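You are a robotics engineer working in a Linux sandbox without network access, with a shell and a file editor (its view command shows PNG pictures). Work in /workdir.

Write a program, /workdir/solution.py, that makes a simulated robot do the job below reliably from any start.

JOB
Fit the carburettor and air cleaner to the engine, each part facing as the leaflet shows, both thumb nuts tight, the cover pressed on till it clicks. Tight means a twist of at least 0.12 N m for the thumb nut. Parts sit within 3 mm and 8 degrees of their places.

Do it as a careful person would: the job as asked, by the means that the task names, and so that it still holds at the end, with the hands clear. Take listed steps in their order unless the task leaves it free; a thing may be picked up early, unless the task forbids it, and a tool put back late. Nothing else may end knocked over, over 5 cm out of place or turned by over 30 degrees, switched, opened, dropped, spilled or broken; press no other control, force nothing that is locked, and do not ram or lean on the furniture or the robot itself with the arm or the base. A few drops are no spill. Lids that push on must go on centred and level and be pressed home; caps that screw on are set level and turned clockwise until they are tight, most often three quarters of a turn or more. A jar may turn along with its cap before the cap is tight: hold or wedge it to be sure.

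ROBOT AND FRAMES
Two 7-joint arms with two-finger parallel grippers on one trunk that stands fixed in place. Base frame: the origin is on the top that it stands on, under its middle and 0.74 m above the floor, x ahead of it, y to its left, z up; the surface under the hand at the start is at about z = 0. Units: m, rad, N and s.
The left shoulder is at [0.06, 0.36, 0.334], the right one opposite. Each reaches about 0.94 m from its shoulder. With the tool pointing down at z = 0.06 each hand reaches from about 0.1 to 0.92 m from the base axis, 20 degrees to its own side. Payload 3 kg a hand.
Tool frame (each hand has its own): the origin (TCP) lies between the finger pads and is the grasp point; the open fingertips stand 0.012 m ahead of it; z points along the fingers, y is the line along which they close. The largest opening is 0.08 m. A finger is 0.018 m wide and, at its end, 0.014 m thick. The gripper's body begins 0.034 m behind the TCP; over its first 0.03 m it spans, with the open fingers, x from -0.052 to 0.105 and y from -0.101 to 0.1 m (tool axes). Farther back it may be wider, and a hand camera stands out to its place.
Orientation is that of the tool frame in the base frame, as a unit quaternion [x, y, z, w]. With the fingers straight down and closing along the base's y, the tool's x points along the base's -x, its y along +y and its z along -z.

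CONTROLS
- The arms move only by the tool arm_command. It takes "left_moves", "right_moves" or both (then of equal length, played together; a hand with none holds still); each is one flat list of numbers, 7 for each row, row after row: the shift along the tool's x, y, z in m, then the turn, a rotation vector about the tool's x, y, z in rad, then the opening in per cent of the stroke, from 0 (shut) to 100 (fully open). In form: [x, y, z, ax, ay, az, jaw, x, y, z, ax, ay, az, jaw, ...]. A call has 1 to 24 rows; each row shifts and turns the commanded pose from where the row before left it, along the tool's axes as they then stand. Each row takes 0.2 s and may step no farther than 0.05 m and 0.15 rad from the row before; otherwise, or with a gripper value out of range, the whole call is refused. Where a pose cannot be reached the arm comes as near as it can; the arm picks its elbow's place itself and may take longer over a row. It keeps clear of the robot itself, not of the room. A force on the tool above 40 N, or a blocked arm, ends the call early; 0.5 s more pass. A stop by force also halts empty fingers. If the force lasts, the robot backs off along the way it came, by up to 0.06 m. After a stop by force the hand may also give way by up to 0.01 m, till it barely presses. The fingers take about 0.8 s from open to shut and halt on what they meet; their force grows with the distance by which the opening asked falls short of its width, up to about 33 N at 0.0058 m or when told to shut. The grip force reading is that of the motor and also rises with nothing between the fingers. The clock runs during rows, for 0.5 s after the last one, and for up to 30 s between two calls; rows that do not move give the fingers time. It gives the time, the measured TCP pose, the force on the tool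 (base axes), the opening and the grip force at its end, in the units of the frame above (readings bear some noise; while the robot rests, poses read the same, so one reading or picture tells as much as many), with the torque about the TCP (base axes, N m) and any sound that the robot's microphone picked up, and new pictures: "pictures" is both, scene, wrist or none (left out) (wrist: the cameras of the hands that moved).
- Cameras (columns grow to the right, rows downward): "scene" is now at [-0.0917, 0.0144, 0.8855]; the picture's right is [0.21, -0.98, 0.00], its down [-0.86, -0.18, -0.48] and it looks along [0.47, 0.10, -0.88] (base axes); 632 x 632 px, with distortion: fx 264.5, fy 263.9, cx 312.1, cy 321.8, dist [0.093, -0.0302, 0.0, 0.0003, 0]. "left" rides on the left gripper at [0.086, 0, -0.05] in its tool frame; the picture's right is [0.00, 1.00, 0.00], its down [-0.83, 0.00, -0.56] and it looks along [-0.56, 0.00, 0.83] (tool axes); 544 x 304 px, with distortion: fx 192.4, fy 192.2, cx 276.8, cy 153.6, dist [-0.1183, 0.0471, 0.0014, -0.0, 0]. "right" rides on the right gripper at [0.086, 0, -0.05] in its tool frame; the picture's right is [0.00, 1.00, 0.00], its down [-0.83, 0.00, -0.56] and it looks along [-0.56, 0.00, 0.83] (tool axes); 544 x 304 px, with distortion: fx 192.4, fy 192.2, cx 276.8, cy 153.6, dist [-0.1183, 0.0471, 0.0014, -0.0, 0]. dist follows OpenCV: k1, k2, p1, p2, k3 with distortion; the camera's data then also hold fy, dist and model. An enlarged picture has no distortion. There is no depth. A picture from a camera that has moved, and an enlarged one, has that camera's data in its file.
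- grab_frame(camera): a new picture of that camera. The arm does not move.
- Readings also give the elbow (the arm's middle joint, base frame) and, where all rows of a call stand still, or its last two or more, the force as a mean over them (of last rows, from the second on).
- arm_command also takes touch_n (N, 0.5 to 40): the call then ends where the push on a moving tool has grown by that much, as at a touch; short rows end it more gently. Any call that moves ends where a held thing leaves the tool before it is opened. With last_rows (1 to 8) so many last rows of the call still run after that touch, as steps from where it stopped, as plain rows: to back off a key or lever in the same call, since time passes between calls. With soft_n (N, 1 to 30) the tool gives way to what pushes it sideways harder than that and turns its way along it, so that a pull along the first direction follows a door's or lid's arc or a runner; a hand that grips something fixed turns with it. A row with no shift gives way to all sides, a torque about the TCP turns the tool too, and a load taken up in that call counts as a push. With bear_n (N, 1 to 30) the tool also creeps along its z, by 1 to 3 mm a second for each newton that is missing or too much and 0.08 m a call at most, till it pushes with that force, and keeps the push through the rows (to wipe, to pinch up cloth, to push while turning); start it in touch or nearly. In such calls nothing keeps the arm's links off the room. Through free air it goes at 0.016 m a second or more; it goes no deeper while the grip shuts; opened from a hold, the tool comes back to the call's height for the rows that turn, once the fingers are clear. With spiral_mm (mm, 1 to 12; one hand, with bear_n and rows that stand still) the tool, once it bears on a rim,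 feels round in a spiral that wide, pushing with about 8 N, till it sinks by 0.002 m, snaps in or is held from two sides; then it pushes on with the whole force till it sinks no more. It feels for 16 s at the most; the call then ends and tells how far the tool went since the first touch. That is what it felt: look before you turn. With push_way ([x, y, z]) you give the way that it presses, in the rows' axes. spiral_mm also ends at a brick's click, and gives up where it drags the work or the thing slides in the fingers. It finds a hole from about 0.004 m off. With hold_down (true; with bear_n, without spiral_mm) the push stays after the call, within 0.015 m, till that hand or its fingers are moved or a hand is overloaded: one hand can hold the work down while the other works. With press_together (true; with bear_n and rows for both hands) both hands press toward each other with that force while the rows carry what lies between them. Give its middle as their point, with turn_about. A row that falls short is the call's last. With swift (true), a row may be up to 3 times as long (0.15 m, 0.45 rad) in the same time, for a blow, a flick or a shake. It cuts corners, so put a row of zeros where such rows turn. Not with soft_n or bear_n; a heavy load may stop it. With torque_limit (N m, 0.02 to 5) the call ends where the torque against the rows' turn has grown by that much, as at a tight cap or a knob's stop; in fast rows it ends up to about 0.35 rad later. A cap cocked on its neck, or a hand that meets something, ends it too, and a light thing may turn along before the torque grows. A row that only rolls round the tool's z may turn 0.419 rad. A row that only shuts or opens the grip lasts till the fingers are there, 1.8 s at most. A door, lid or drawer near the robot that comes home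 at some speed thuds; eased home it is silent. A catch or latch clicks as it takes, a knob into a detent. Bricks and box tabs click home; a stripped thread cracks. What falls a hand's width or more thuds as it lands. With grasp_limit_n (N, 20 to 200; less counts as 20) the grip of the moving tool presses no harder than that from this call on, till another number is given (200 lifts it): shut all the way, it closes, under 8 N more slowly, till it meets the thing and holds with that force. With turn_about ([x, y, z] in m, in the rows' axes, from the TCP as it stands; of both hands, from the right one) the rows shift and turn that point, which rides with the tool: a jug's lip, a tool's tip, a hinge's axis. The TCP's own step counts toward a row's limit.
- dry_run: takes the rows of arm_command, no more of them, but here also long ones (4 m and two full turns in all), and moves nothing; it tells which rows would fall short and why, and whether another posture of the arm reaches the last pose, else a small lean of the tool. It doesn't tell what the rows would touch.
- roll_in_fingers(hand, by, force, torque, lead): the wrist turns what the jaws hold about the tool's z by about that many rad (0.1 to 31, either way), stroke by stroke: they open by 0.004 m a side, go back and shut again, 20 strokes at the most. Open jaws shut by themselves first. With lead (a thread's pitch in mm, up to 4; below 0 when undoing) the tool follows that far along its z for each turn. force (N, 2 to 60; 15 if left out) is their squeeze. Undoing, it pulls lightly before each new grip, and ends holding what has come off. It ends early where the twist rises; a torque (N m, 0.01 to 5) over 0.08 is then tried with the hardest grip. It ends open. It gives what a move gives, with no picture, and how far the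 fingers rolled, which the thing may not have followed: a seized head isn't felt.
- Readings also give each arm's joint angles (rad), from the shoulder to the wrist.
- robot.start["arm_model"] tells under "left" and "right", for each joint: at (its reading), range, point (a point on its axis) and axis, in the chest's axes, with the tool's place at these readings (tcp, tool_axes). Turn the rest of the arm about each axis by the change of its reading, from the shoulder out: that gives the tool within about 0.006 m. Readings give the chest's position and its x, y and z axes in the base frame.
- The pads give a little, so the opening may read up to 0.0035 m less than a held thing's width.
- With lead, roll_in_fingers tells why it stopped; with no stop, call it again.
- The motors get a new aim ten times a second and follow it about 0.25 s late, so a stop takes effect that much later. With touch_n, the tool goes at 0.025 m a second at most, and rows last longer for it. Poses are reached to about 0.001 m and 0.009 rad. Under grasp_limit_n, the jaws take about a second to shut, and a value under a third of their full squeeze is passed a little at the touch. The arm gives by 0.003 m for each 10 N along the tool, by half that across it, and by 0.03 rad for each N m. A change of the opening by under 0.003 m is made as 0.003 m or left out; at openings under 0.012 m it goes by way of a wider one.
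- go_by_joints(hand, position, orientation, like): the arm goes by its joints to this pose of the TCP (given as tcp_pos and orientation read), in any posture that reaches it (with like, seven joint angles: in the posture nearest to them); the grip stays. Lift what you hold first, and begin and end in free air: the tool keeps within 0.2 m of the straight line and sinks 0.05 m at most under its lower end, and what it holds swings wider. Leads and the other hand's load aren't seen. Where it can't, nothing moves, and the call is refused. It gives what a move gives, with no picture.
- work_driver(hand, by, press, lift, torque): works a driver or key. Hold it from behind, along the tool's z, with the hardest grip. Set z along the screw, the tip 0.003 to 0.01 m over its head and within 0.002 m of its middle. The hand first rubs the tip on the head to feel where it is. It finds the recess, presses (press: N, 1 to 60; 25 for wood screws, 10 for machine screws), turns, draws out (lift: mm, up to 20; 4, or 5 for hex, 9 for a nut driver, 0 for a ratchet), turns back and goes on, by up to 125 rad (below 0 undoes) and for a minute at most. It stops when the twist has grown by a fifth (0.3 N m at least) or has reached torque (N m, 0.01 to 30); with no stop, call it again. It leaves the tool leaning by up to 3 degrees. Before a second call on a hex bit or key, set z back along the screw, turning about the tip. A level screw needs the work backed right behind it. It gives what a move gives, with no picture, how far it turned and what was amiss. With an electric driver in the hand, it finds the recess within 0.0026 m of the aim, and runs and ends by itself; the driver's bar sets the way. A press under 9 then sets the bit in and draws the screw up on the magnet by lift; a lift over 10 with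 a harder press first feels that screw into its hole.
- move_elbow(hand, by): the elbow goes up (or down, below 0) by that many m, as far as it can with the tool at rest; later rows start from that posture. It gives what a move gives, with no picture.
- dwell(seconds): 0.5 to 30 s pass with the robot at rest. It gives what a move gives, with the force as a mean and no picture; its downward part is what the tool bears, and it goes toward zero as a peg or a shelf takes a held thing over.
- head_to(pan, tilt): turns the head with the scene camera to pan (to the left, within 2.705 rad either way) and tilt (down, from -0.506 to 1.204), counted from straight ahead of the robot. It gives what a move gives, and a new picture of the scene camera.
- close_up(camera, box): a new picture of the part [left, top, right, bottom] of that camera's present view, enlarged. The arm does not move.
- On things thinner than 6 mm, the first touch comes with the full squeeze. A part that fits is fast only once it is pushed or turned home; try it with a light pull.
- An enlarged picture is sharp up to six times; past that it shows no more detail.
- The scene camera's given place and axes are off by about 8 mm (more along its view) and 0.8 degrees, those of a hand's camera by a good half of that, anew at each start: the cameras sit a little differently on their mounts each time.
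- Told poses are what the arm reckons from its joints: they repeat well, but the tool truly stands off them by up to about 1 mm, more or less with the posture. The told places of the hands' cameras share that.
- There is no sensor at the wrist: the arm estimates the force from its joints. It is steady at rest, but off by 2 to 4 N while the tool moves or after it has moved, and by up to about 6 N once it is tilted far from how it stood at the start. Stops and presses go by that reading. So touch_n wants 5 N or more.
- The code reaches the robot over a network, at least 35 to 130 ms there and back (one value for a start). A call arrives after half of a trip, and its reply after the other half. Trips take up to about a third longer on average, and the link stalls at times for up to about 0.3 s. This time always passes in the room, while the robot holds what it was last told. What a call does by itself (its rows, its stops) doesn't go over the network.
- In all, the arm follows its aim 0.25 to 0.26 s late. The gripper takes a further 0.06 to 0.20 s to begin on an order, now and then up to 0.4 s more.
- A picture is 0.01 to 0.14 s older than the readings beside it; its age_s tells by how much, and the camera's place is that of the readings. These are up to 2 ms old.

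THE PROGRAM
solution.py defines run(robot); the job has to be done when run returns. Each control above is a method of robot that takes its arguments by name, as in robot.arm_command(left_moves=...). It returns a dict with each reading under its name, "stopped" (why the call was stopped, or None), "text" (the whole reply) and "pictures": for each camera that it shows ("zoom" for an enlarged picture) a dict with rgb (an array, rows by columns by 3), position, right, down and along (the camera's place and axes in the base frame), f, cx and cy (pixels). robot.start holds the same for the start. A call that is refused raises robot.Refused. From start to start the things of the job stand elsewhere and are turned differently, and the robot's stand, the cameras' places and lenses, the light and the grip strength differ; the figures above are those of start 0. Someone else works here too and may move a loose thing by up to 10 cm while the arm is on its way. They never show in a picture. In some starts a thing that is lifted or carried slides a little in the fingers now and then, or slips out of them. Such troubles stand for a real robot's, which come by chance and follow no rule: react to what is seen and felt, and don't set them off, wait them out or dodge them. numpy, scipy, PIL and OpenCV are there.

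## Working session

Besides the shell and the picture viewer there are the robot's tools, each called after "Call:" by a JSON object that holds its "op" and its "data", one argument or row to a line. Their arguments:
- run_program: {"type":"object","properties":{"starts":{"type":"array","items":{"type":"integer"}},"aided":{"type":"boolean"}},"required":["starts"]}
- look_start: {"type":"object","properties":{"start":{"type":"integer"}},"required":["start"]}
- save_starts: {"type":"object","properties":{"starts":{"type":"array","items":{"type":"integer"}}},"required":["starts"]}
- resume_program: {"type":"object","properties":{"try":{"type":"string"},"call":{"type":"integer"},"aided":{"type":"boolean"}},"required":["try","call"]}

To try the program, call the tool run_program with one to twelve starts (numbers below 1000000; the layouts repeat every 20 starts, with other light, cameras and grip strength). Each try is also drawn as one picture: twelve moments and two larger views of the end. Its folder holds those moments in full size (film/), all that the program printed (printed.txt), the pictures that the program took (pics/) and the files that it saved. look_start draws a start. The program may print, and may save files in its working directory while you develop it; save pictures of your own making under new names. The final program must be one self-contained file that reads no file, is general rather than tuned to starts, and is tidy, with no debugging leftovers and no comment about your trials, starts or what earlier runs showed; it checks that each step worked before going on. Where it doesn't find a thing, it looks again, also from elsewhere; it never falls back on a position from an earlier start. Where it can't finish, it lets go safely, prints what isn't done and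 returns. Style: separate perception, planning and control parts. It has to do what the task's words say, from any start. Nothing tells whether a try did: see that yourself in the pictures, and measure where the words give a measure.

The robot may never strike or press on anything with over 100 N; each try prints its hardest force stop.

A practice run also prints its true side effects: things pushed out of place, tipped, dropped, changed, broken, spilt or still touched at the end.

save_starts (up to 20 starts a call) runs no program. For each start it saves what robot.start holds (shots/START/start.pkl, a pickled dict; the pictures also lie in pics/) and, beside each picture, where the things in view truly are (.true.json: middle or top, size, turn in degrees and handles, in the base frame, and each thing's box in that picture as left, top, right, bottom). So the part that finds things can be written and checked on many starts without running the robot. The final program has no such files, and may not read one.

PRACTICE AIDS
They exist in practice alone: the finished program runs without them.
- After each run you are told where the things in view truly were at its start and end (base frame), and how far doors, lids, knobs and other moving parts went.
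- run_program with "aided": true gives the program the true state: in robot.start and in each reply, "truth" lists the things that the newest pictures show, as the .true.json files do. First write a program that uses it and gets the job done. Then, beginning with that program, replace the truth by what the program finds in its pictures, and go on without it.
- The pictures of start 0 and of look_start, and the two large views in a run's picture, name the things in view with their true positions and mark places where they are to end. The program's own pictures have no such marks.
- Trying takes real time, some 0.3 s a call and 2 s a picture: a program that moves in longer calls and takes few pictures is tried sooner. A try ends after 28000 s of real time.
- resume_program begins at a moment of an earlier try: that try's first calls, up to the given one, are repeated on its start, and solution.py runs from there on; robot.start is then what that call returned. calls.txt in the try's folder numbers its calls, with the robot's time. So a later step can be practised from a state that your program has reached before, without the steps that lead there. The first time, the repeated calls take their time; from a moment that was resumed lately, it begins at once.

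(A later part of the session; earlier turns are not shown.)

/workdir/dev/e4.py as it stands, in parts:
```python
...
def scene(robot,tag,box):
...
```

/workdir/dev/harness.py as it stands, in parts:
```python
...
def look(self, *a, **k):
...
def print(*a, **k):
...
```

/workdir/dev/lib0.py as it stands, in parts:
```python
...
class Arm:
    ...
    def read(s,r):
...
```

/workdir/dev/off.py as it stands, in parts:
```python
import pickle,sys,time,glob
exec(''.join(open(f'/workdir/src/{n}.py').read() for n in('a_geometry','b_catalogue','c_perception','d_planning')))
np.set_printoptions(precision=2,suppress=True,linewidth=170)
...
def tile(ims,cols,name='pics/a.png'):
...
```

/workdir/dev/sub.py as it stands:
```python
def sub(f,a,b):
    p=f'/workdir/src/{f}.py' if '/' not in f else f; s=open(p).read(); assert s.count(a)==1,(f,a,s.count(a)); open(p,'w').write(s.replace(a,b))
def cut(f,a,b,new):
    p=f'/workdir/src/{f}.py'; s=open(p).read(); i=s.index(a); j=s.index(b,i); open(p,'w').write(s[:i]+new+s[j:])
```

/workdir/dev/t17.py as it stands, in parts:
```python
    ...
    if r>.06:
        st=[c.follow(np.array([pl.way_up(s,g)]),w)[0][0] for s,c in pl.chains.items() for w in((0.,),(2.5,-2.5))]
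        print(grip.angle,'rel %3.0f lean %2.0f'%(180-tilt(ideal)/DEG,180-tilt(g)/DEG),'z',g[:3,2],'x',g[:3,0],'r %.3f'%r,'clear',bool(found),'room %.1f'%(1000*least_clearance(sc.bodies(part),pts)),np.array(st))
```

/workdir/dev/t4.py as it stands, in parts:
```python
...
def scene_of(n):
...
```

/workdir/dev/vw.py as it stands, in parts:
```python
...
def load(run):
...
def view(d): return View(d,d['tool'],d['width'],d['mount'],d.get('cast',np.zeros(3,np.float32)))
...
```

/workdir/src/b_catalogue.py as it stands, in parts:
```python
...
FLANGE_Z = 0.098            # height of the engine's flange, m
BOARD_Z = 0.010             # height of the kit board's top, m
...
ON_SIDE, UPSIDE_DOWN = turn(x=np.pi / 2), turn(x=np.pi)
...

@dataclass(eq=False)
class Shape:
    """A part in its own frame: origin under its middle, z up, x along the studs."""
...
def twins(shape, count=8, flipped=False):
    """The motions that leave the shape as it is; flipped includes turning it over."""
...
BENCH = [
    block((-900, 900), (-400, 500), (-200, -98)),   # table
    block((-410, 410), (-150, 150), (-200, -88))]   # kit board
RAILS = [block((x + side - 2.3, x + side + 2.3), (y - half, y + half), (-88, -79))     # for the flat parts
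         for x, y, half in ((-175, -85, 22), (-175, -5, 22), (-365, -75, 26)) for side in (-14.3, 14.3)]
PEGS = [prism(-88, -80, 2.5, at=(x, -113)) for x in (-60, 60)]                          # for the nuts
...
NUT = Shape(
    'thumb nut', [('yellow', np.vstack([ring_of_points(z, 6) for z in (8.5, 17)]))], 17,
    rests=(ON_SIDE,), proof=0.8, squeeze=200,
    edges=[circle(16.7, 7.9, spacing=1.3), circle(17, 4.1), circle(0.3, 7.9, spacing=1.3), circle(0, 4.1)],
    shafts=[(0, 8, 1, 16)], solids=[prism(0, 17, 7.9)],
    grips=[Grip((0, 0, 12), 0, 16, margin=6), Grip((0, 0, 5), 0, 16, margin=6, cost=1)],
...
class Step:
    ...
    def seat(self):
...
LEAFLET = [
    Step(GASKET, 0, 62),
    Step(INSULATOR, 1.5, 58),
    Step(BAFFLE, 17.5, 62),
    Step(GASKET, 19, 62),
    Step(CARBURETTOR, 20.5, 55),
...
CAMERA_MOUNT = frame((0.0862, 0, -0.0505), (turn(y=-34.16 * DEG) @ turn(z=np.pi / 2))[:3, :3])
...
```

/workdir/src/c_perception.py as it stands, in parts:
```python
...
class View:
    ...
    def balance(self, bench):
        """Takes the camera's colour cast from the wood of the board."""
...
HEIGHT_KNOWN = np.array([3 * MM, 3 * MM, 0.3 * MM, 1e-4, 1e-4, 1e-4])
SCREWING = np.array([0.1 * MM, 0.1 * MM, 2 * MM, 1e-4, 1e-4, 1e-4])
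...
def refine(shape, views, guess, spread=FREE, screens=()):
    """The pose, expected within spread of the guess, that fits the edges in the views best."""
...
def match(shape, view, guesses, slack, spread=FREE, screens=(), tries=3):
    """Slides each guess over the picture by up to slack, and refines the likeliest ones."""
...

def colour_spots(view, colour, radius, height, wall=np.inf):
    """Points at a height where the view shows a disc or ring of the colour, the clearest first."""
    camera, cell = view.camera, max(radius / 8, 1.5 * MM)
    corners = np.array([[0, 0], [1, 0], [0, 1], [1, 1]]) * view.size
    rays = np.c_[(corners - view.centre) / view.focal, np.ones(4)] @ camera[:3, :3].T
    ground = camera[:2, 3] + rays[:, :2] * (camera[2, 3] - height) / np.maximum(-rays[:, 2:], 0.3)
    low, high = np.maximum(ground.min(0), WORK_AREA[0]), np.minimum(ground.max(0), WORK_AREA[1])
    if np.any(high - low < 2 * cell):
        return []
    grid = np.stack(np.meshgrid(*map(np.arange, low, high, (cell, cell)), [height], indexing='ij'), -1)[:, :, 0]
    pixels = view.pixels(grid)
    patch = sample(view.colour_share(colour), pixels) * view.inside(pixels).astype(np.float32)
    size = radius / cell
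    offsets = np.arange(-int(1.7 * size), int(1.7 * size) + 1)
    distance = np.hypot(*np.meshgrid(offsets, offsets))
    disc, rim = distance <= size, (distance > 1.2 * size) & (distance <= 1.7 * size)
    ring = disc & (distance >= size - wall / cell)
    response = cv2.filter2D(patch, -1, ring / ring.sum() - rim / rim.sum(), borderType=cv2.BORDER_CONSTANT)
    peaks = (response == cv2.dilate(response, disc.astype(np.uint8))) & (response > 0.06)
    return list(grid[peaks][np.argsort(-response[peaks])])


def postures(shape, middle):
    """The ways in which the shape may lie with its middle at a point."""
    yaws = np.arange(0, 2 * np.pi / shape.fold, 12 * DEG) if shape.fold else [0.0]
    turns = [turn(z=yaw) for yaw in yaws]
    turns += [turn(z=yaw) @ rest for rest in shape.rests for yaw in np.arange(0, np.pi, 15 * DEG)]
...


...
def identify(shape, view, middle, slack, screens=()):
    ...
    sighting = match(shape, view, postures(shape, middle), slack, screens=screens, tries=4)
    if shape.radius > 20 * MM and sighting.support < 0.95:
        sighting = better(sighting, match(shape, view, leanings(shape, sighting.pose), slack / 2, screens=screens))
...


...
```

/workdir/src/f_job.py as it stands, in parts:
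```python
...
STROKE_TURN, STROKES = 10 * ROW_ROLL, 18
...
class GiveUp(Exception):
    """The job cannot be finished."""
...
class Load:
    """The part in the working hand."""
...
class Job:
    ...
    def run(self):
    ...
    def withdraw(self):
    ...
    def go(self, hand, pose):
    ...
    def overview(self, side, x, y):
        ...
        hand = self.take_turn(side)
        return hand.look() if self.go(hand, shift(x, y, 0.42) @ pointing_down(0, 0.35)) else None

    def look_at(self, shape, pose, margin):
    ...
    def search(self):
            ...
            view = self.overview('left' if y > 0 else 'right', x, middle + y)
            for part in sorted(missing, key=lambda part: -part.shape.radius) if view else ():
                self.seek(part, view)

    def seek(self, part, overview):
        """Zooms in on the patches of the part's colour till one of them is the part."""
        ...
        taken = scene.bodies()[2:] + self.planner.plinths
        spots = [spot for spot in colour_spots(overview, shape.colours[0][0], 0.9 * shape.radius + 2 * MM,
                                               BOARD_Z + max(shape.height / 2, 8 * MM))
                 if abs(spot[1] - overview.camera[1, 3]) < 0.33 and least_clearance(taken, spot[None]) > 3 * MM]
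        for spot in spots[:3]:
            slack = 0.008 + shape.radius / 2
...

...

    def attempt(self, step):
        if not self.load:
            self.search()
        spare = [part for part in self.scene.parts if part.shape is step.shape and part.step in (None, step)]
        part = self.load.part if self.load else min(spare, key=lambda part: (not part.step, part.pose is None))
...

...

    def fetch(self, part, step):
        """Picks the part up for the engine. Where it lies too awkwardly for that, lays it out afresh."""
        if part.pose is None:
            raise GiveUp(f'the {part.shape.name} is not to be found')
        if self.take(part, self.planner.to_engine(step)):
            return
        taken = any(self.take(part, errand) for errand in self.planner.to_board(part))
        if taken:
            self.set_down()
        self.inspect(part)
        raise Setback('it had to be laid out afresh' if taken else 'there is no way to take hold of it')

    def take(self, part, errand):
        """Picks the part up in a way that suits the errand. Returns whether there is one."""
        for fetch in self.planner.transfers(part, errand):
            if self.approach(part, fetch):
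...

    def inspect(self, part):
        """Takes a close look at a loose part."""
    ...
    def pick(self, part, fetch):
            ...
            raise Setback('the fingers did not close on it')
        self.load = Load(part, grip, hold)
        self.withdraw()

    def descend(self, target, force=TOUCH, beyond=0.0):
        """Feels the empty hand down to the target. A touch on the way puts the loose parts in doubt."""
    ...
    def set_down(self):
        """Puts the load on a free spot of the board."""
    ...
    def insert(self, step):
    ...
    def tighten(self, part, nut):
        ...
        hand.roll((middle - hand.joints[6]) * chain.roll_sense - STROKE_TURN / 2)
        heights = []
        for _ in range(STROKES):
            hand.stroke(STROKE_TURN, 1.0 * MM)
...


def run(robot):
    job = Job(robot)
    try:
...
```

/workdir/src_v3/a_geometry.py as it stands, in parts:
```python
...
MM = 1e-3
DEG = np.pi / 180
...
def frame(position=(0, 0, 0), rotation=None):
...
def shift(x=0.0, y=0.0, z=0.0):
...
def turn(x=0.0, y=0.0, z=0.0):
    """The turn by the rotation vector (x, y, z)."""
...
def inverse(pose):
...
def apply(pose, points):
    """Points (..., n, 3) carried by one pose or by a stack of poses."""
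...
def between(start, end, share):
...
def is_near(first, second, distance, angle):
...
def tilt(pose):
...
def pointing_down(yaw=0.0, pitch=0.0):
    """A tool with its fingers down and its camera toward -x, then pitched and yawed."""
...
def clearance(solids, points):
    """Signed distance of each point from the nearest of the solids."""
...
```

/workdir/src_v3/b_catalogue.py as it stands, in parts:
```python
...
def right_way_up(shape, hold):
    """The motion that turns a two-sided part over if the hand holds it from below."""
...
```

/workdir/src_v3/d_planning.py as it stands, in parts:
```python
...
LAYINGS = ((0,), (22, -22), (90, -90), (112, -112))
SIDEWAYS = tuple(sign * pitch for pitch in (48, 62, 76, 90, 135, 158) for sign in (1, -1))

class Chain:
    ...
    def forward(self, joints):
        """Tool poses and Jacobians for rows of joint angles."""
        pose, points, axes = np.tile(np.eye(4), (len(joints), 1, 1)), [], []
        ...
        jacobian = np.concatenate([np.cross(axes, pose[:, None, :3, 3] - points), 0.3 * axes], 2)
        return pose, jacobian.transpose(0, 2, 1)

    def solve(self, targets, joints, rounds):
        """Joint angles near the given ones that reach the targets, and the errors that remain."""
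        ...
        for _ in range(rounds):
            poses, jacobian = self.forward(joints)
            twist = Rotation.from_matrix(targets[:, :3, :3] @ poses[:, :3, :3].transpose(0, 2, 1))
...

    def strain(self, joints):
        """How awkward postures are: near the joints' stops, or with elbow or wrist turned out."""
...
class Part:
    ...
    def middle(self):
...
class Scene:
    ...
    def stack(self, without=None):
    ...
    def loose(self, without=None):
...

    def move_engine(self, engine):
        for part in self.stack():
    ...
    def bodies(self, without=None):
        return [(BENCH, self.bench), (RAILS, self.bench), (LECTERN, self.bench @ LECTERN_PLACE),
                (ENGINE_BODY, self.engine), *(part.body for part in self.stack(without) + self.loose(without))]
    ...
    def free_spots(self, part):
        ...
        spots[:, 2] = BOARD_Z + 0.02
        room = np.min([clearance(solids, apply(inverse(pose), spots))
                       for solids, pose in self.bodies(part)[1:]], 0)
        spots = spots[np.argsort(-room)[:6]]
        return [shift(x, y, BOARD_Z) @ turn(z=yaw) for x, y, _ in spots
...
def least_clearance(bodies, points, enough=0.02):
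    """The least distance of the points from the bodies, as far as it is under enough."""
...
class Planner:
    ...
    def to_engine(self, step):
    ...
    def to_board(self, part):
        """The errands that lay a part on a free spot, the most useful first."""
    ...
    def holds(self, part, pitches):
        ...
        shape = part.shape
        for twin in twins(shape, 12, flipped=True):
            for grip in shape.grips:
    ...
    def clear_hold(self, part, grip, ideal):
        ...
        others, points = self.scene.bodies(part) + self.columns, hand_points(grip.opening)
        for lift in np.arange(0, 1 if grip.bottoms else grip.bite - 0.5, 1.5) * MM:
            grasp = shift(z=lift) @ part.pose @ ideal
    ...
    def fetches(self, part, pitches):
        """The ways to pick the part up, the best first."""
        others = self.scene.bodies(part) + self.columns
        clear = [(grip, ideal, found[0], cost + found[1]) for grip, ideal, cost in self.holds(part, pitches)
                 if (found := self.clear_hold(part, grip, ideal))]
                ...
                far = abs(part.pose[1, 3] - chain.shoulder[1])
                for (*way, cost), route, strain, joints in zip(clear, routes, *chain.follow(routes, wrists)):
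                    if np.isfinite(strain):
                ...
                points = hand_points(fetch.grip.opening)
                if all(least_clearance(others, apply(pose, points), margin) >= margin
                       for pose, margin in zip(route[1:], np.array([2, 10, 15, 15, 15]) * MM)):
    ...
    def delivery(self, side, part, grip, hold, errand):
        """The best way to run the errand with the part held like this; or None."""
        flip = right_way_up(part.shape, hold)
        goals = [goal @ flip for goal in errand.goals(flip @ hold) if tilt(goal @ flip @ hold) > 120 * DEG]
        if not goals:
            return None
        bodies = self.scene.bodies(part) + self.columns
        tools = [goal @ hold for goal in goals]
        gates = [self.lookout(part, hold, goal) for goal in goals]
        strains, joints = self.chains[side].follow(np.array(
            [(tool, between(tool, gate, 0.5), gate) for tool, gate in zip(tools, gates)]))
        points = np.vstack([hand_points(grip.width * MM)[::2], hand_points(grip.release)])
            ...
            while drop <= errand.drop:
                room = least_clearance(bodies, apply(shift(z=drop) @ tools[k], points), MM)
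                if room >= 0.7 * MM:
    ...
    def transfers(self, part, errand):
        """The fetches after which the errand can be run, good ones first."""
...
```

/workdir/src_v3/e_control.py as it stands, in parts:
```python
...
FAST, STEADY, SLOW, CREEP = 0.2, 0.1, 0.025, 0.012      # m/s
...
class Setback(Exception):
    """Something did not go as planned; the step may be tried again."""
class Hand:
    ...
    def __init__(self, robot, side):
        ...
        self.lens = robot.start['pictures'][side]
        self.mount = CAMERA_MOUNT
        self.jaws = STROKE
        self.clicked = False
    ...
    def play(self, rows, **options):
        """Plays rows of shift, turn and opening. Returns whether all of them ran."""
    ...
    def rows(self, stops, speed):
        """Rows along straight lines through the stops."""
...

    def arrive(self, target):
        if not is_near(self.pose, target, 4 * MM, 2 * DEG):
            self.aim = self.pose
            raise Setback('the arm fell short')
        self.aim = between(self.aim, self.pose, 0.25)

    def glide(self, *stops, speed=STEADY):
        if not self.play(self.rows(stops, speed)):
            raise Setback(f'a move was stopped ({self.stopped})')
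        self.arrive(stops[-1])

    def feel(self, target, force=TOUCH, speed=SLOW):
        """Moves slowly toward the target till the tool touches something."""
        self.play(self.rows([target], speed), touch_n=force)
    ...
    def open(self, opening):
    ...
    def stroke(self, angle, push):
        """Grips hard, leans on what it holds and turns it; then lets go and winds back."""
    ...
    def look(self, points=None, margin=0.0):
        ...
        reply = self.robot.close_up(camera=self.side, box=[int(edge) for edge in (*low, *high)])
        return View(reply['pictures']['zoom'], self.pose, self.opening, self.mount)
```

View /workdir/pics/a.png

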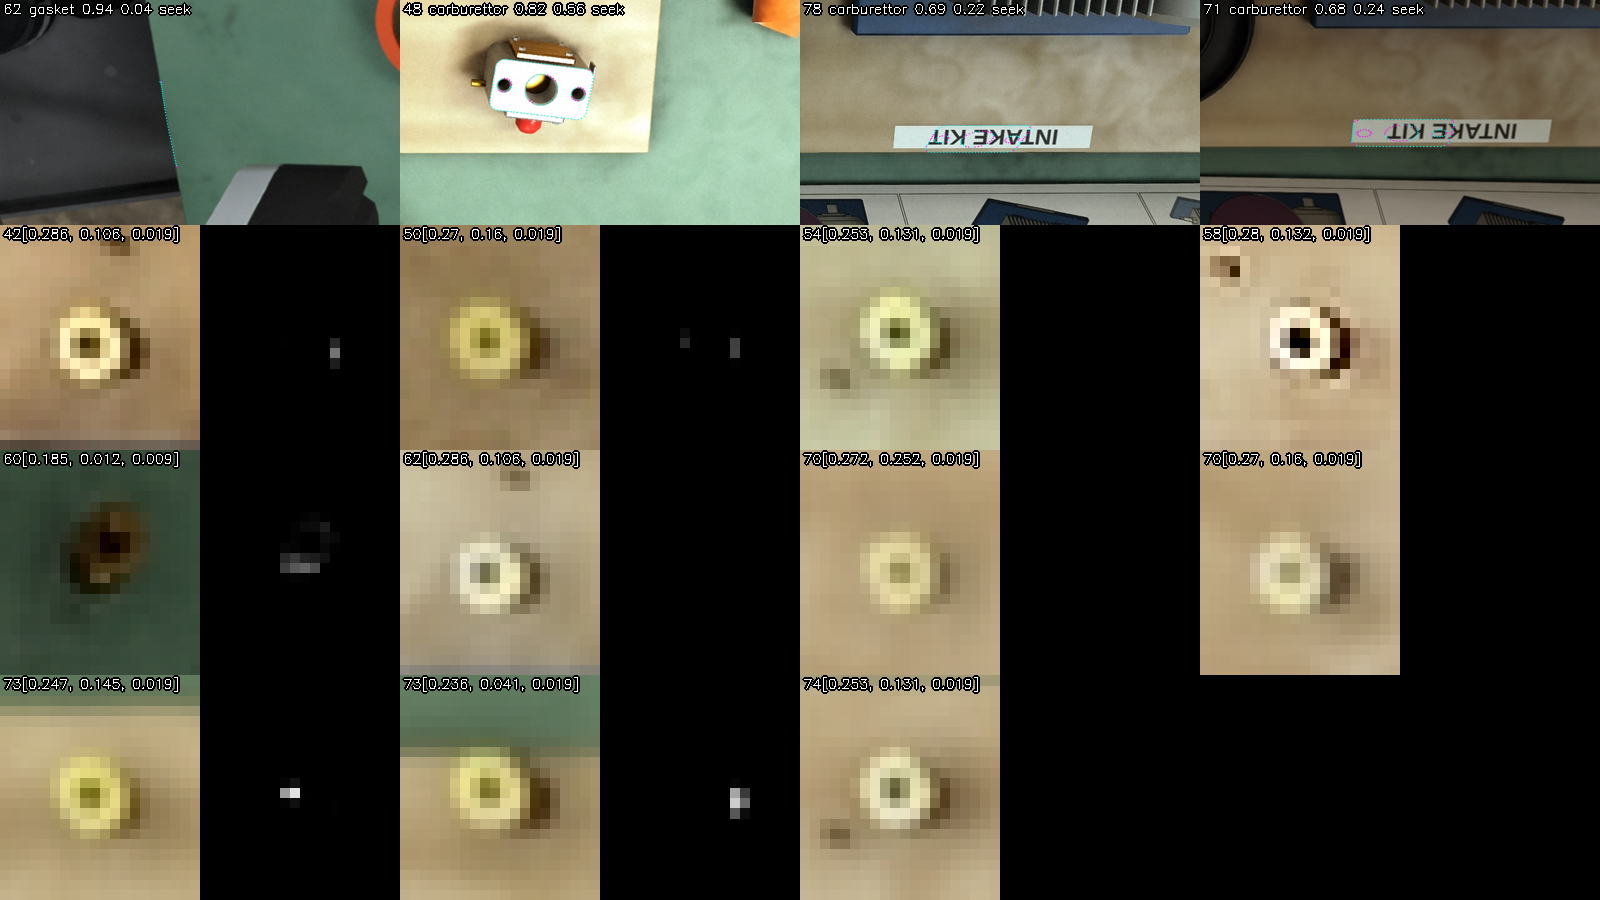

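```bash
cd /workdir && cat > /tmp/p2.py <<'E'
exec(open('/workdir/dev/sub.py').read())
B,C,D,E,F='b_catalogue','c_perception','d_planning','e_control','f_job'
sub(C,"if shape.radius > 20 * MM and sighting.support < 0.95:","if shape.radius > 20 * MM and sighting.support < 0.95 and sighting.colour > 0.3:")
sub(C,'''def colour_spots(view, colour, radius, height, wall=np.inf):''','''def colour_spots(view, colour, radius, height, wall=1.0):''')
sub(C,'''def postures(shape, middle):''','''def likely_spots(view, shape):
    """Where on the bench the view shows something of the shape's colour and size."""
    wall = min(solid[7] for solid in shape.solids[:1]) + 8 * MM
    return colour_spots(view, shape.colours[0][0], shape.radius + 1 * MM,
                        BOARD_Z + max(shape.height / 2, 8 * MM), wall)


def postures(shape, middle):''')
sub(C,"min(solid[7] for solid in shape.solids[:1])","shape.solids[0][7]")
# ---- planning
sub(D,'''        """Tool poses and Jacobians for rows of joint angles."""''','''        """Tool poses, Jacobians and points inside the forearm for rows of joint angles."""''')
sub(D,"""        return pose, jacobian.transpose(0, 2, 1)
""","""        wrist, elbow, pivot = points[:, 5], points[:, 3], axes[:, 5]
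        forearm = [wrist + share * (elbow - wrist) + aside * pivot for share, aside in FOREARM]
        return pose, jacobian.transpose(0, 2, 1), np.stack(forearm, 1)
""")
sub(D,"poses, jacobian = self.forward(joints)","poses, jacobian, _ = self.forward(joints)")
sub(D,"""SIDEWAYS = ""","""# Balls that cover a forearm: their share of the way to the elbow and their offset along the wrist's pivot.
FOREARM = [(share, aside) for share in (0, 0.25, 0.5) for aside in (-0.06, 0, 0.06)]
FOREARM_RADIUS = 0.075
SIDEWAYS = """)
cut(D,"    def strain(self, joints):","@dataclass(eq=False)\nclass Part",'''    def strain(self, joints, bodies):
        """How awkward postures are: near the joints' stops, with elbow or wrist turned out, or
        with the forearm near one of the bodies."""
        room = np.minimum(joints - self.low, self.high - joints)
        forearm = self.forward(joints)[2]
        gap = np.min([clearance(solids, apply(inverse(pose), forearm)) for solids, pose in bodies], (0, 2))
        return (np.exp(-room / 0.15).sum(1) + 0.15 * joints[:, 2] ** 2 + 0.15 * joints[:, 4] ** 2
                + 0.03 * (joints[:, 6] - (self.low[6] + self.high[6]) / 2) ** 2
                + np.where(gap > FOREARM_RADIUS, 0, np.inf))

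    def follow(self, routes, bodies, wrists=(0.0,)):
        """For routes of poses (n, stops, 4, 4): the strain of following each, infinite where
        the arm cannot, and its joint angles at the last stop."""
        reach = routes[:, 0, :2, 3] - self.shoulder[:2]
        bearing = np.arctan2(reach[:, 1], reach[:, 0]) * self.axes[0, 2]
        seeds = np.array([(0, 0.1, 0, 2.4, wrist, 0.6 if wrist == 0 else 0, roll)
                          for wrist in wrists for roll in (-2.6, -0.8, 1.0)])
        joints = np.tile(seeds, (len(routes), 1))
        joints[:, 0] = np.repeat(bearing, len(seeds))
        strain = np.zeros(len(joints))
        for k, targets in enumerate(np.repeat(routes, len(seeds), 0).transpose(1, 0, 2, 3)):
            alive = np.isfinite(strain)
            if alive.any():
                joints[alive], error = self.solve(targets[alive], joints[alive], 8 if k else 22)
                strain[alive] = np.where(error < 0.5 * MM,
                                         np.maximum(strain[alive], self.strain(joints[alive], bodies)), np.inf)
        best = strain.reshape(len(routes), -1).argmin(1) + np.arange(len(routes)) * len(seeds)
        return strain[best], joints[best]

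    def posture(self, pose):
        """Joint angles for a pose in free air, or None."""
        strain, joints = self.follow(pose[None, None], [(BENCH, shift(z=FLANGE_Z))])
        return joints[0] if np.isfinite(strain[0]) else None


''')
sub(D,"(RAILS, self.bench)","(RAILS + PEGS, self.bench)")
sub(D,"for twin in twins(shape, 12, flipped=True):","for twin in twins(shape, 12):")
sub(D,"for lift in np.arange(0, 1 if grip.bottoms else grip.bite - 0.5, 1.5) * MM:","for lift in np.arange(0, grip.rise + 0.1, 1.5) * MM:")
sub(D,"*chain.follow(routes, wrists))","*chain.follow(routes, others, wrists))")
sub(D,"""        flip = right_way_up(part.shape, hold)
        goals = [goal @ flip for goal in errand.goals(flip @ hold) if tilt(goal @ flip @ hold) > 120 * DEG]
""","""        goals = [goal for goal in errand.goals(hold) if tilt(goal @ hold) > 120 * DEG]
""")
sub(D,"for tool, gate in zip(tools, gates)]))","for tool, gate in zip(tools, gates)]), bodies)")
sub(D,"""        room = np.min([clearance(solids, apply(inverse(pose), spots))
                       for solids, pose in self.bodies(part)[1:]], 0)
""","""        room = np.min([clearance(solids, apply(inverse(pose), spots))
                       for solids, pose in self.bodies(part)[1:]], 0)
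""")
# ---- control
sub(E,"        self.mount = CAMERA_MOUNT\n","        self.mount, self.cast = CAMERA_MOUNT, np.zeros(3, np.float32)\n")
sub(E,"self.pose, self.opening, self.mount)","self.pose, self.opening, self.mount, self.cast)")
cut(E,"    def arrive(self, target):","    def feel(",'''    def arrive(self, target):
        if self.stopped:
            raise Setback(self.stopped.split(';')[0])
        if not is_near(self.pose, target, 4 * MM, 2 * DEG):
            self.aim = self.pose
            raise Setback('the arm fell short')
        self.aim = between(self.aim, self.pose, 0.25)

    def glide(self, *stops, speed=STEADY):
        self.play(self.rows(stops, speed))
        self.arrive(stops[-1])

''')
# ---- job
sub(F,"""        return hand.look() if self.go(hand, shift(x, y, 0.42) @ pointing_down(0, 0.35)) else None
""","""        return hand.look() if self.go(hand, shift(x, y, 0.42) @ pointing_down(0, 0.35)) else None
""")
sub(F,"""            for part in sorted(missing, key=lambda part: -part.shape.radius) if view else ():
                self.seek(part, view)
""","""            if view:
                view.balance(self.scene.bench)
                self.hand.cast = view.cast
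                for part in sorted(missing, key=lambda part: -part.shape.radius):
                    self.seek(part, view)
""")
sub(F,"""        spots = [spot for spot in colour_spots(overview, shape.colours[0][0], 0.9 * shape.radius + 2 * MM,
                                               BOARD_Z + max(shape.height / 2, 8 * MM))
""","""        spots = [spot for spot in likely_spots(overview, shape)
""")
sub(F,"for spot in spots[:3]:","for spot in spots[:4]:")
sub(F,"""        self.load = Load(part, grip, hold)
        self.withdraw()
""","""        self.load = Load(part, grip, hold)
        self.way_out.insert(0, shift(z=12 * MM) @ hand.aim)
        self.withdraw()
""")
cut(F,"        heights = []\n","def run(robot):",'''        sighting = match(NUT, self.look_at(NUT, nut, 0.008), [nut], 0.004, HEIGHT_KNOWN)
        heights = []
        while sighting.sure and len(heights) < STROKES:
            hand.stroke(STROKE_TURN, 1.0 * MM)
            sighting = refine(NUT, [self.look_at(NUT, sighting.pose, 0.008)], sighting.pose, SCREWING)
            heights.append(sighting.pose[2, 3] - seat[2, 3])
            # The fingers twist it as hard as they can once they have slid round it for two strokes.
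            if sighting.sure and len(heights) > 2 and heights[-3] - heights[-1] < 0.6 * MM and heights[-1] < 2.5 * MM:
                return self.withdraw()
        raise Setback('it is not seen to run down')


''')
E
python3 /tmp/p2.py && sed -i 's/c.follow(np.array(\[pl.way_up(s,g)\]),w)/c.follow(np.array([pl.way_up(s,g)]),sc.bodies(part),w)/' dev/t17.py && time python3 dev/t4.py 0 2 8 2>&1 | cut -c1-170
```

```text
layout 0
  gasket            0.5s kind 0 right ang   0 relpitch   0 tilt  0 cost 1.91+0.08 drop  5 back   5 [ 1.2  0.6 -0.1  1.2  0.   1.3 -0.4] 
  insulator block   0.8s NONE
  baffle plate      0.4s kind 0 left  ang  90 relpitch  12 tilt 12 cost 1.35+0.33 drop 13 back  38 [-0.6 -0.5  0.1  2.7 -0.1  1.2 -0.5] 
  gasket            0.3s kind 0 right ang   0 relpitch   0 tilt  0 cost 2.39+0.42 drop 28 back   4 [ 0.9  0.8  0.5  1.1 -0.3  1.4 -3.4] 
  carburettor       0.3s kind 0 left  ang  90 relpitch   0 tilt  0 cost 0.31+0.25 drop  0 back   0 [-0.1 -0.4 -0.   2.6 -0.   1.  -2.1] 
  filter base       0.2s kind 0 right ang   0 relpitch   0 tilt  0 cost 0.97+0.00 drop  0 back 100 [ 0.7 -0.1  0.   2.3  0.   1.  -0.9] 
  thumb nut         1.1s kind 3 right ang   0 relpitch  90 tilt  0 cost 1.86+0.07 drop  0 back   0 [ 1.3  0.  -0.1  2.1  0.   1.   1.2] [ 415.   -110.     17.79]
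  thumb nut         0.8s kind 0 right ang   0 relpitch   0 tilt  0 cost 1.11+0.00 drop  0 back   0 [ 1.2 -0.4  0.   2.6  0.   1.  -1. ] 
  filter element    0.8s kind 0 right ang   0 relpitch   0 tilt  0 cost 0.34+0.00 drop  0 back  63 [ 0.2 -0.3  0.   2.4  0.   1.  -0.9] 
  pre-filter sleeve 1.0s kind 0 right ang   0 relpitch   0 tilt  0 cost 0.86+0.17 drop 11 back  84 [ 0.9 -0.3  0.   2.5  0.   1.  -1.2] 
  filter cover      0.6s kind 0 left  ang   0 relpitch   0 tilt  7 cost 1.50+0.16 drop  0 back 100 [ 1.2  0.1  0.   2.1 -0.1  1.  -1.5] 
layout 2
  gasket            0.2s kind 0 right ang   0 relpitch   0 tilt  0 cost 1.65+0.09 drop  5 back   5 [ 1.2  0.3 -0.1  1.8  0.   1.1 -0.4] 
  insulator block   0.8s NONE
  baffle plate      0.3s kind 0 left  ang  90 relpitch  22 tilt 22 cost 1.45+0.24 drop 11 back  53 [-0.2 -0.4  0.1  2.5 -0.   1.4 -0.2] 
  gasket            0.3s kind 0 left  ang   0 relpitch   0 tilt  0 cost 0.99+0.47 drop 28 back   4 [ 0.4 -0.6  0.   2.8  0.   1.  -1.2] 
  carburettor       0.3s kind 0 left  ang  90 relpitch   0 tilt  0 cost 0.29+0.13 drop  0 back   0 [-0.1 -0.5  0.1  2.7  0.1  1.   0. ] 
  filter base       0.3s kind 0 right ang   0 relpitch   0 tilt  0 cost 0.77+0.01 drop  0 back 100 [ 0.5 -0.3  0.   2.5  0.   1.  -1.1] 
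  thumb nut         0.4s kind 0 right ang   0 relpitch  32 tilt 32 cost 2.66+0.02 drop  0 back  19 [ 2.1 -0.2 -0.7  2.4 -0.9  0.9 -1.3] 
  thumb nut         0.8s kind 0 right ang   0 relpitch   0 tilt  0 cost 1.11+0.01 drop  0 back   0 [ 1.1 -0.5 -0.   2.7 -0.   1.  -0.5] 
  filter element    0.8s kind 0 right ang   0 relpitch   0 tilt  0 cost 0.14+0.01 drop  0 back  63 [ 0.  -0.3  0.   2.5  0.   1.  -1.3] 
  pre-filter sleeve 1.0s kind 0 right ang   0 relpitch   0 tilt  0 cost 1.08+0.17 drop 11 back  83 [ 1.  -0.6 -0.1  2.8 -0.1  1.  -1.7] 
  filter cover      0.4s kind 0 left  ang   0 relpitch   0 tilt  9 cost 1.77+0.04 drop  0 back 100 [ 0.9  0.5  0.4  1.5 -0.4  1.2 -1.7] 
layout 8
  gasket            0.2s kind 0 right ang   0 relpitch   0 tilt  0 cost 1.65+0.09 drop  5 back   5 [ 1.2  0.3 -0.1  1.8  0.   1.1 -0.4] 
  insulator block   0.8s kind 0 left  ang -27 relpitch  52 tilt 37 cost 2.73+0.41 drop 21 back  76 [-0.2 -0.2 -0.1  2.4  0.1  1.6 -0. ] 
  baffle plate      0.3s kind 0 left  ang  90 relpitch  22 tilt 22 cost 1.45+0.24 drop 11 back  53 [-0.2 -0.4  0.1  2.5 -0.   1.4 -0.2] 
  gasket            0.3s kind 0 left  ang   0 relpitch   0 tilt  0 cost 0.98+0.47 drop 28 back   4 [ 0.4 -0.6  0.   2.8  0.   1.  -1.2] 
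  carburettor       0.2s kind 0 left  ang  90 relpitch   0 tilt  0 cost 0.15+0.13 drop  0 back   0 [ 0.  -0.4 -0.1  2.5 -0.   1.  -0.1] 
  filter base       0.3s kind 0 right ang   0 relpitch   0 tilt  0 cost 0.77+0.01 drop  0 back 100 [ 0.5 -0.3  0.   2.5  0.   1.  -1.1] 
  thumb nut         0.8s kind 0 left  ang   0 relpitch   0 tilt  0 cost 0.40+0.04 drop  0 back   0 [ 0.  -0.6 -0.   2.7 -0.   1.  -0.7] 
  thumb nut         0.4s kind 0 right ang   0 relpitch   0 tilt  0 cost 1.26+0.01 drop  0 back   0 [ 1.2 -0.3 -0.   2.4 -0.   1.   1.3] 
  filter element    0.7s kind 0 right ang   0 relpitch   0 tilt 10 cost 0.08+0.01 drop  0 back  63 [ 0.  -0.1 -0.1  2.3 -0.   1.2  0.1] 
  pre-filter sleeve 0.9s kind 0 right ang   0 relpitch   0 tilt  0 cost 0.82+0.17 drop 11 back  84 [ 0.7 -0.5  0.   2.7  0.   1.  -1.4] 
  filter cover      0.4s kind 0 right ang   0 relpitch  32 tilt 33 cost 1.95+0.01 drop  0 back 100 [ 0.1 -0.3 -0.   2.4  0.1  1.6 -0.1] 
real	0m18.661s
user	0m17.977s
sys	0m0.070s
```

```bash
cd /workdir && cat > /tmp/p3.py <<'E'
exec(open('/workdir/dev/sub.py').read())
B,C,D,E,F='b_catalogue','c_perception','d_planning','e_control','f_job'
sub(D,"""        others = self.scene.bodies(part) + self.columns
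        clear = [""","""        bodies = self.scene.bodies(part)
        clear = [""")
sub(D,"chain.follow(routes, others, wrists)","chain.follow(routes, bodies, wrists)")
sub(D,"if all(least_clearance(others, apply(pose, points), margin) >= margin","if all(least_clearance(bodies + self.columns, apply(pose, points), margin) >= margin")
sub(D,"""        bodies = self.scene.bodies(part) + self.columns
        tools =""","""        bodies = self.scene.bodies(part)
        tools =""")
sub(D,"room = least_clearance(bodies, apply(shift(z=drop)","room = least_clearance(bodies + self.columns, apply(shift(z=drop)")
E
python3 /tmp/p3.py; python3 dev/t4.py 0 2 8 2>&1 | cut -c1-170 | grep -E "layout|gasket|insul"; python3 dev/t17.py | tail -22
```

```text
layout 0
  gasket            0.2s kind 0 right ang   0 relpitch   0 tilt  0 cost 1.91+0.08 drop  5 back   5 [ 1.2  0.6 -0.1  1.2  0.   1.3 -0.4] 
  insulator block   0.4s kind 0 left  ang  90 relpitch  52 tilt 26 cost 3.08+0.05 drop  0 back  59 [ 1.5  0.7 -2.1  2.4  0.5  1.6 -0.7] 
  gasket            0.3s kind 0 left  ang   0 relpitch  22 tilt 22 cost 1.58+0.55 drop 31 back  43 [-0.2 -0.6  0.   2.8  0.4  1.1  1.2] 
layout 2
  gasket            0.3s kind 0 right ang   0 relpitch   0 tilt  0 cost 1.65+0.09 drop  5 back   5 [ 1.2  0.3 -0.1  1.8  0.   1.1 -0.4] 
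  insulator block   0.5s kind 0 left  ang  90 relpitch  52 tilt 31 cost 3.27+0.07 drop  0 back  59 [ 1.7  0.6 -2.1  2.4  0.5  1.7 -0.4] 
  gasket            0.3s kind 0 left  ang   0 relpitch   0 tilt  0 cost 0.99+0.47 drop 28 back   4 [ 0.4 -0.6  0.   2.8  0.   1.  -1.2] 
layout 8
  gasket            0.4s kind 0 right ang   0 relpitch   0 tilt  0 cost 1.65+0.09 drop  5 back   5 [ 1.2  0.3 -0.1  1.8  0.   1.1 -0.4] 
  insulator block   0.8s kind 0 left  ang -27 relpitch  52 tilt 37 cost 2.73+0.41 drop 21 back  76 [-0.2 -0.2 -0.1  2.4  0.1  1.6 -0. ] 
  gasket            0.3s kind 0 left  ang   0 relpitch   0 tilt  0 cost 0.98+0.47 drop 28 back   4 [ 0.4 -0.6  0.   2.8  0.   1.  -1.2] 
 [-0.91  0.19  0.36]
 [ 0.2   0.98  0.  ]
 [ 0.   -0.    1.  ]] [ 0.15 -0.51  0.08  2.45  0.04  1.2   0.21] [-2.86 -1.73 -2.86  0.1  -2.86 -0.58 -3.65] [2.86 1.73 2.86 3.04 2.86 3.12 2.08]
-27 rel  42 lean 47 z [ 0.3  -0.67 -0.68] x [-0.26 -0.74  0.62] r 0.061 clear False room -1.0 [inf inf inf inf]
90 rel  12 lean 14 z [ 0.22 -0.09 -0.97] x [0.88 0.45 0.15] r 0.067 clear False room 0.1 [inf inf inf inf]
77 rel  12 lean 12 z [ 0.2  -0.05 -0.98] x [0.95 0.24 0.18] r 0.065 clear False room 4.3 [inf inf inf inf]
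-77 rel  32 lean 20 z [-0.04 -0.34 -0.94] x [-0.8  -0.55  0.23] r 0.062 clear False room -1.0 [inf inf inf inf]
-77 rel  42 lean 28 z [-0.17 -0.43 -0.88] x [-0.78 -0.48  0.39] r 0.072 clear False room -1.0 [inf inf inf inf]
-77 rel  52 lean 37 z [-0.31 -0.51 -0.8 ] x [-0.74 -0.4   0.54] r 0.087 clear True room -1.0 [0.88 0.88  inf  inf]
0 rel  32 lean 29 z [ 0.11  0.47 -0.87] x [-0.57  0.75  0.33] r 0.062 clear False room -1.0 [ inf  inf 0.75  inf]
0 rel  42 lean 37 z [ 0.01  0.59 -0.8 ] x [-0.58  0.66  0.48] r 0.068 clear False room -1.0 [ inf  inf 0.33 0.39]
0 rel  52 lean 45 z [-0.09  0.7  -0.71] x [-0.57  0.55  0.61] r 0.075 clear False room -1.0 [ inf  inf 0.62 0.63]
27 rel  22 lean 14 z [ 0.09  0.22 -0.97] x [-0.84  0.54  0.05] r 0.074 clear False room 1.2 [ inf  inf 0.33 0.37]
27 rel  32 lean 18 z [-0.06  0.31 -0.95] x [-0.84  0.49  0.21] r 0.075 clear False room -0.2 [ inf  inf 0.25 0.24]
27 rel  42 lean 26 z [-0.21  0.39 -0.9 ] x [-0.82  0.43  0.38] r 0.082 clear True room -1.0 [ inf  inf 0.21 0.23]
27 rel  52 lean 35 z [-0.34  0.46 -0.82] x [-0.77  0.36  0.53] r 0.088 clear True room -1.0 [1.29 1.29 0.22 0.23]
90 rel  42 lean 23 z [-0.25 -0.31 -0.92] x [-0.87 -0.34  0.35] r 0.072 clear False room -1.0 [inf inf inf inf]
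90 rel  52 lean 33 z [-0.4  -0.36 -0.84] x [-0.81 -0.28  0.51] r 0.088 clear True room -1.0 [1.17 1.17  inf  inf]
77 rel  32 lean 11 z [-0.14 -0.13 -0.98] x [-0.96 -0.21  0.16] r 0.060 clear False room 3.3 [inf inf inf inf]
77 rel  42 lean 20 z [-0.3  -0.17 -0.94] x [-0.93 -0.18  0.33] r 0.074 clear False room 2.0 [inf inf inf inf]
77 rel  52 lean 30 z [-0.46 -0.19 -0.87] x [-0.86 -0.15  0.49] r 0.090 clear True room 1.0 [1.12 1.12  inf  inf]
-77 rel  12 lean 16 z [ 0.24 -0.13 -0.96] x [0.77 0.63 0.1 ] r 0.066 clear False room -1.0 [inf inf inf inf]
```

```bash
cd /workdir && cat > /tmp/p4.py <<'E'
exec(open('/workdir/dev/sub.py').read())
B,C,D,E,F='b_catalogue','c_perception','d_planning','e_control','f_job'
sub(D,"""    def move_engine(self, engine):""",'''    def neighbours(self, part):
        """The loose parts that stand high and near enough to be in the way of taking this one."""
        gaps = {other: np.linalg.norm(other.middle - part.middle) - other.shape.radius
                for other in self.loose(part) if other.shape.height > 10 * MM}
        return sorted((other for other in gaps if gaps[other] < part.shape.radius + 0.04), key=gaps.get)

    def move_engine(self, engine):''')
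cut(F,"    def fetch(self, part, step):","    def take(self, part, errand):",'''    def fetch(self, part, step):
        """Picks the part up for the engine. Where it lies too awkwardly, lays it or a neighbour out afresh."""
        if part.pose is None:
            raise GiveUp(f'the {part.shape.name} is not to be found')
        if self.take(part, self.planner.to_engine(step)):
            return
        for moved in (part, *self.scene.neighbours(part)):
            if any(self.take(moved, errand) for errand in self.planner.to_board(moved)):
                self.set_down()
                self.inspect(moved)
                raise Setback(f'the {moved.shape.name} had to be laid out afresh')
        self.inspect(part)
        raise Setback('there is no way to take hold of it')

''')
sub(F,"""    def attempt(self, step):
        if not self.load:""","""    def attempt(self, step):
        if self.load and self.load.part.shape is not step.shape:
            self.set_down()
        if not self.load:""")
E
python3 /tmp/p4.py; cat > dev/t22.py <<'E'
exec(open('/workdir/dev/t4.py').read().split("if __name__")[0])
rng=np.random.default_rng(int(sys.argv[1]))
for trial in range(int(sys.argv[2])):
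    n=int(rng.integers(20)); sc=scene_of(n); pl=Planner(pickle.load(open(f'shots/{n}/start.pkl','rb')),sc); y0=sc.engine[1,3]
    for step,part in list(zip(LEAFLET,sc.parts))[:6]: part.pose=sc.seat(step); part.step=step
    part=sc.parts[6]; step=LEAFLET[6]
    while True:
        p=np.array([rng.uniform(.16,.5),y0+rng.uniform(-.25,.25),0]); p[2]=(.01 if p[0]>.225 else 0)+.0085
        if least_clearance(sc.bodies(part)[1:]+pl.plinths,p[None])>.012 and abs(p[0]-.225)>.01: break
    rest=[ON_SIDE,UPSIDE_DOWN][trial%2]; part.pose=frame(p)@turn(z=rng.uniform(0,6.3))@rest@frame(-NUT.middle)
    out='%2d %s (%.2f %.2f)'%(n,'SU'[trial%2],p[0],p[1]-y0); t0=time.time()
    for k in range(6):
        for kind,errand in enumerate([pl.to_engine(step)]+pl.to_board(part)):
            f=next(pl.transfers(part,errand),None)
            if f: break
        if not f: out+=' NONE'; break
        if kind==0: out+=' done'; break
        d=pl.delivery(f.side,part,f.grip,f.hold,errand)
        out+=' | k%d %s z%d %2.0f/%2.0f (%.2f %.2f) d%.0f'%(kind,f.side[0],f.grip.point[2],180-tilt(part.pose@f.hold)/DEG,180-tilt(d.goal@f.hold)/DEG,d.goal[0,3],d.goal[1,3]-y0,d.drop*1000)
        c=apply(d.goal,NUT.middle[None])[0]; c[2]=.0185; z=d.goal[:3,2].copy()
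        if kind<=2: R=np.eye(4)
        else: R=turn(z=np.arctan2(z[1],z[0]))@turn(y=np.pi/2)@turn(z=rng.uniform(0,6))
        part.pose=frame(c)@R@frame(-NUT.middle)
    print(out,'%.0fs'%(time.time()-t0))
E
(python3 dev/t22.py 1 14 > /tmp/a.txt & python3 dev/t22.py 2 14 > /tmp/b.txt; wait; cat /tmp/a.txt /tmp/b.txt)
```

```text
 9 S (0.48 -0.18) | k2 r z12 28/40 (0.42 -0.30) d0 done 2s
10 U (0.27 -0.04) | k4 r z5 22/46 (0.46 -0.18) d2 | k3 r z12  9/ 0 (0.46 -0.18) d0 | k3 r z12  9/ 0 (0.46 -0.18) d0 | k3 r z12  9/ 0 (0.46 -0.18) d0 | k3 r z12 11/ 0 (0.46 -0.18) d0 | k2 r z12 15/54 (0.46 -0.18) d0 10s
16 S (0.31 -0.18) | k3 r z12  0/ 0 (0.45 0.26) d0 | k3 l z12 10/ 0 (0.46 -0.26) d0 | k2 r z12 14/54 (0.46 -0.26) d1 done 4s
 6 U (0.42 -0.11) | k4 l z5 22/46 (0.41 0.30) d0 | k2 l z12 16/54 (0.41 0.34) d0 done 4s
14 S (0.49 0.01) NONE 0s
19 U (0.37 0.14) | k4 r z5 45/23 (0.45 0.34) d0 NONE 3s
 8 S (0.18 0.07) | k2 r z12 14/54 (0.42 -0.30) d0 done 3s
 0 U (0.36 -0.12) | k4 r z5 22/46 (0.42 -0.26) d0 | k2 l z12 15/54 (0.41 0.34) d0 done 6s
13 S (0.42 -0.18) | k3 r z5 45/45 (0.42 -0.22) d0 | k2 l z12 15/54 (0.41 0.34) d0 done 3s
10 U (0.43 -0.15) | k4 l z5 22/46 (0.41 0.34) d0 | k2 l z12 15/54 (0.41 0.34) d0 done 6s
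 9 S (0.45 0.18) | k3 l z12  0/ 0 (0.42 -0.26) d0 NONE 1s
 1 U (0.25 -0.25) NONE 2s
 5 S (0.44 -0.11) | k2 r z12 14/54 (0.45 0.34) d0 done 2s
14 U (0.49 -0.17) | k4 r z5 22/46 (0.42 -0.26) d0 | k2 l z12 16/54 (0.45 0.34) d0 done 5s
16 S (0.19 0.05) | k2 r z12 14/54 (0.46 -0.26) d1 done 2s
 5 U (0.25 0.08) | k4 l z5 22/46 (0.41 0.34) d0 | k3 l z12  8/ 0 (0.45 0.26) d0 | k2 r z12 14/54 (0.45 0.26) d0 done 7s
13 S (0.49 0.09) | k3 l z5  0/ 0 (0.42 -0.22) d0 | k2 r z12 15/54 (0.42 -0.22) d0 done 2s
13 U (0.28 0.01) | k4 r z5 22/46 (0.42 -0.22) d0 | k2 r z12 14/54 (0.41 0.30) d0 done 5s
19 S (0.47 -0.01) NONE 0s
 6 U (0.20 -0.20) | k4 l z5 22/46 (0.41 0.30) d0 | k2 l z12 15/54 (0.46 -0.18) d0 done 5s
10 S (0.17 0.10) | k3 l z12 45/45 (0.41 0.34) d0 | k3 l z12  9/ 0 (0.45 0.34) d0 NONE 2s
13 U (0.29 0.24) | k4 l z5 22/46 (0.41 0.30) d0 | k2 r z12 15/54 (0.41 0.30) d0 done 5s
15 S (0.20 -0.24) | k3 l z12  0/ 0 (0.46 -0.18) d0 | k2 r z12 15/54 (0.46 -0.18) d0 done 4s
 8 U (0.48 0.13) NONE 3s
17 S (0.33 0.23) | k2 l z12 14/54 (0.45 0.30) d0 done 4s
12 U (0.17 -0.10) | k4 r z5 22/46 (0.45 0.26) d0 | k3 l z12  0/ 0 (0.46 -0.18) d0 | k2 r z12 15/54 (0.41 0.30) d0 done 9s
 0 S (0.16 0.16) NONE 0s
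 5 U (0.18 0.24) | k4 l z5 22/46 (0.41 0.30) d0 | k3 l z12 11/ 0 (0.45 0.26) d0 NONE 8s
```

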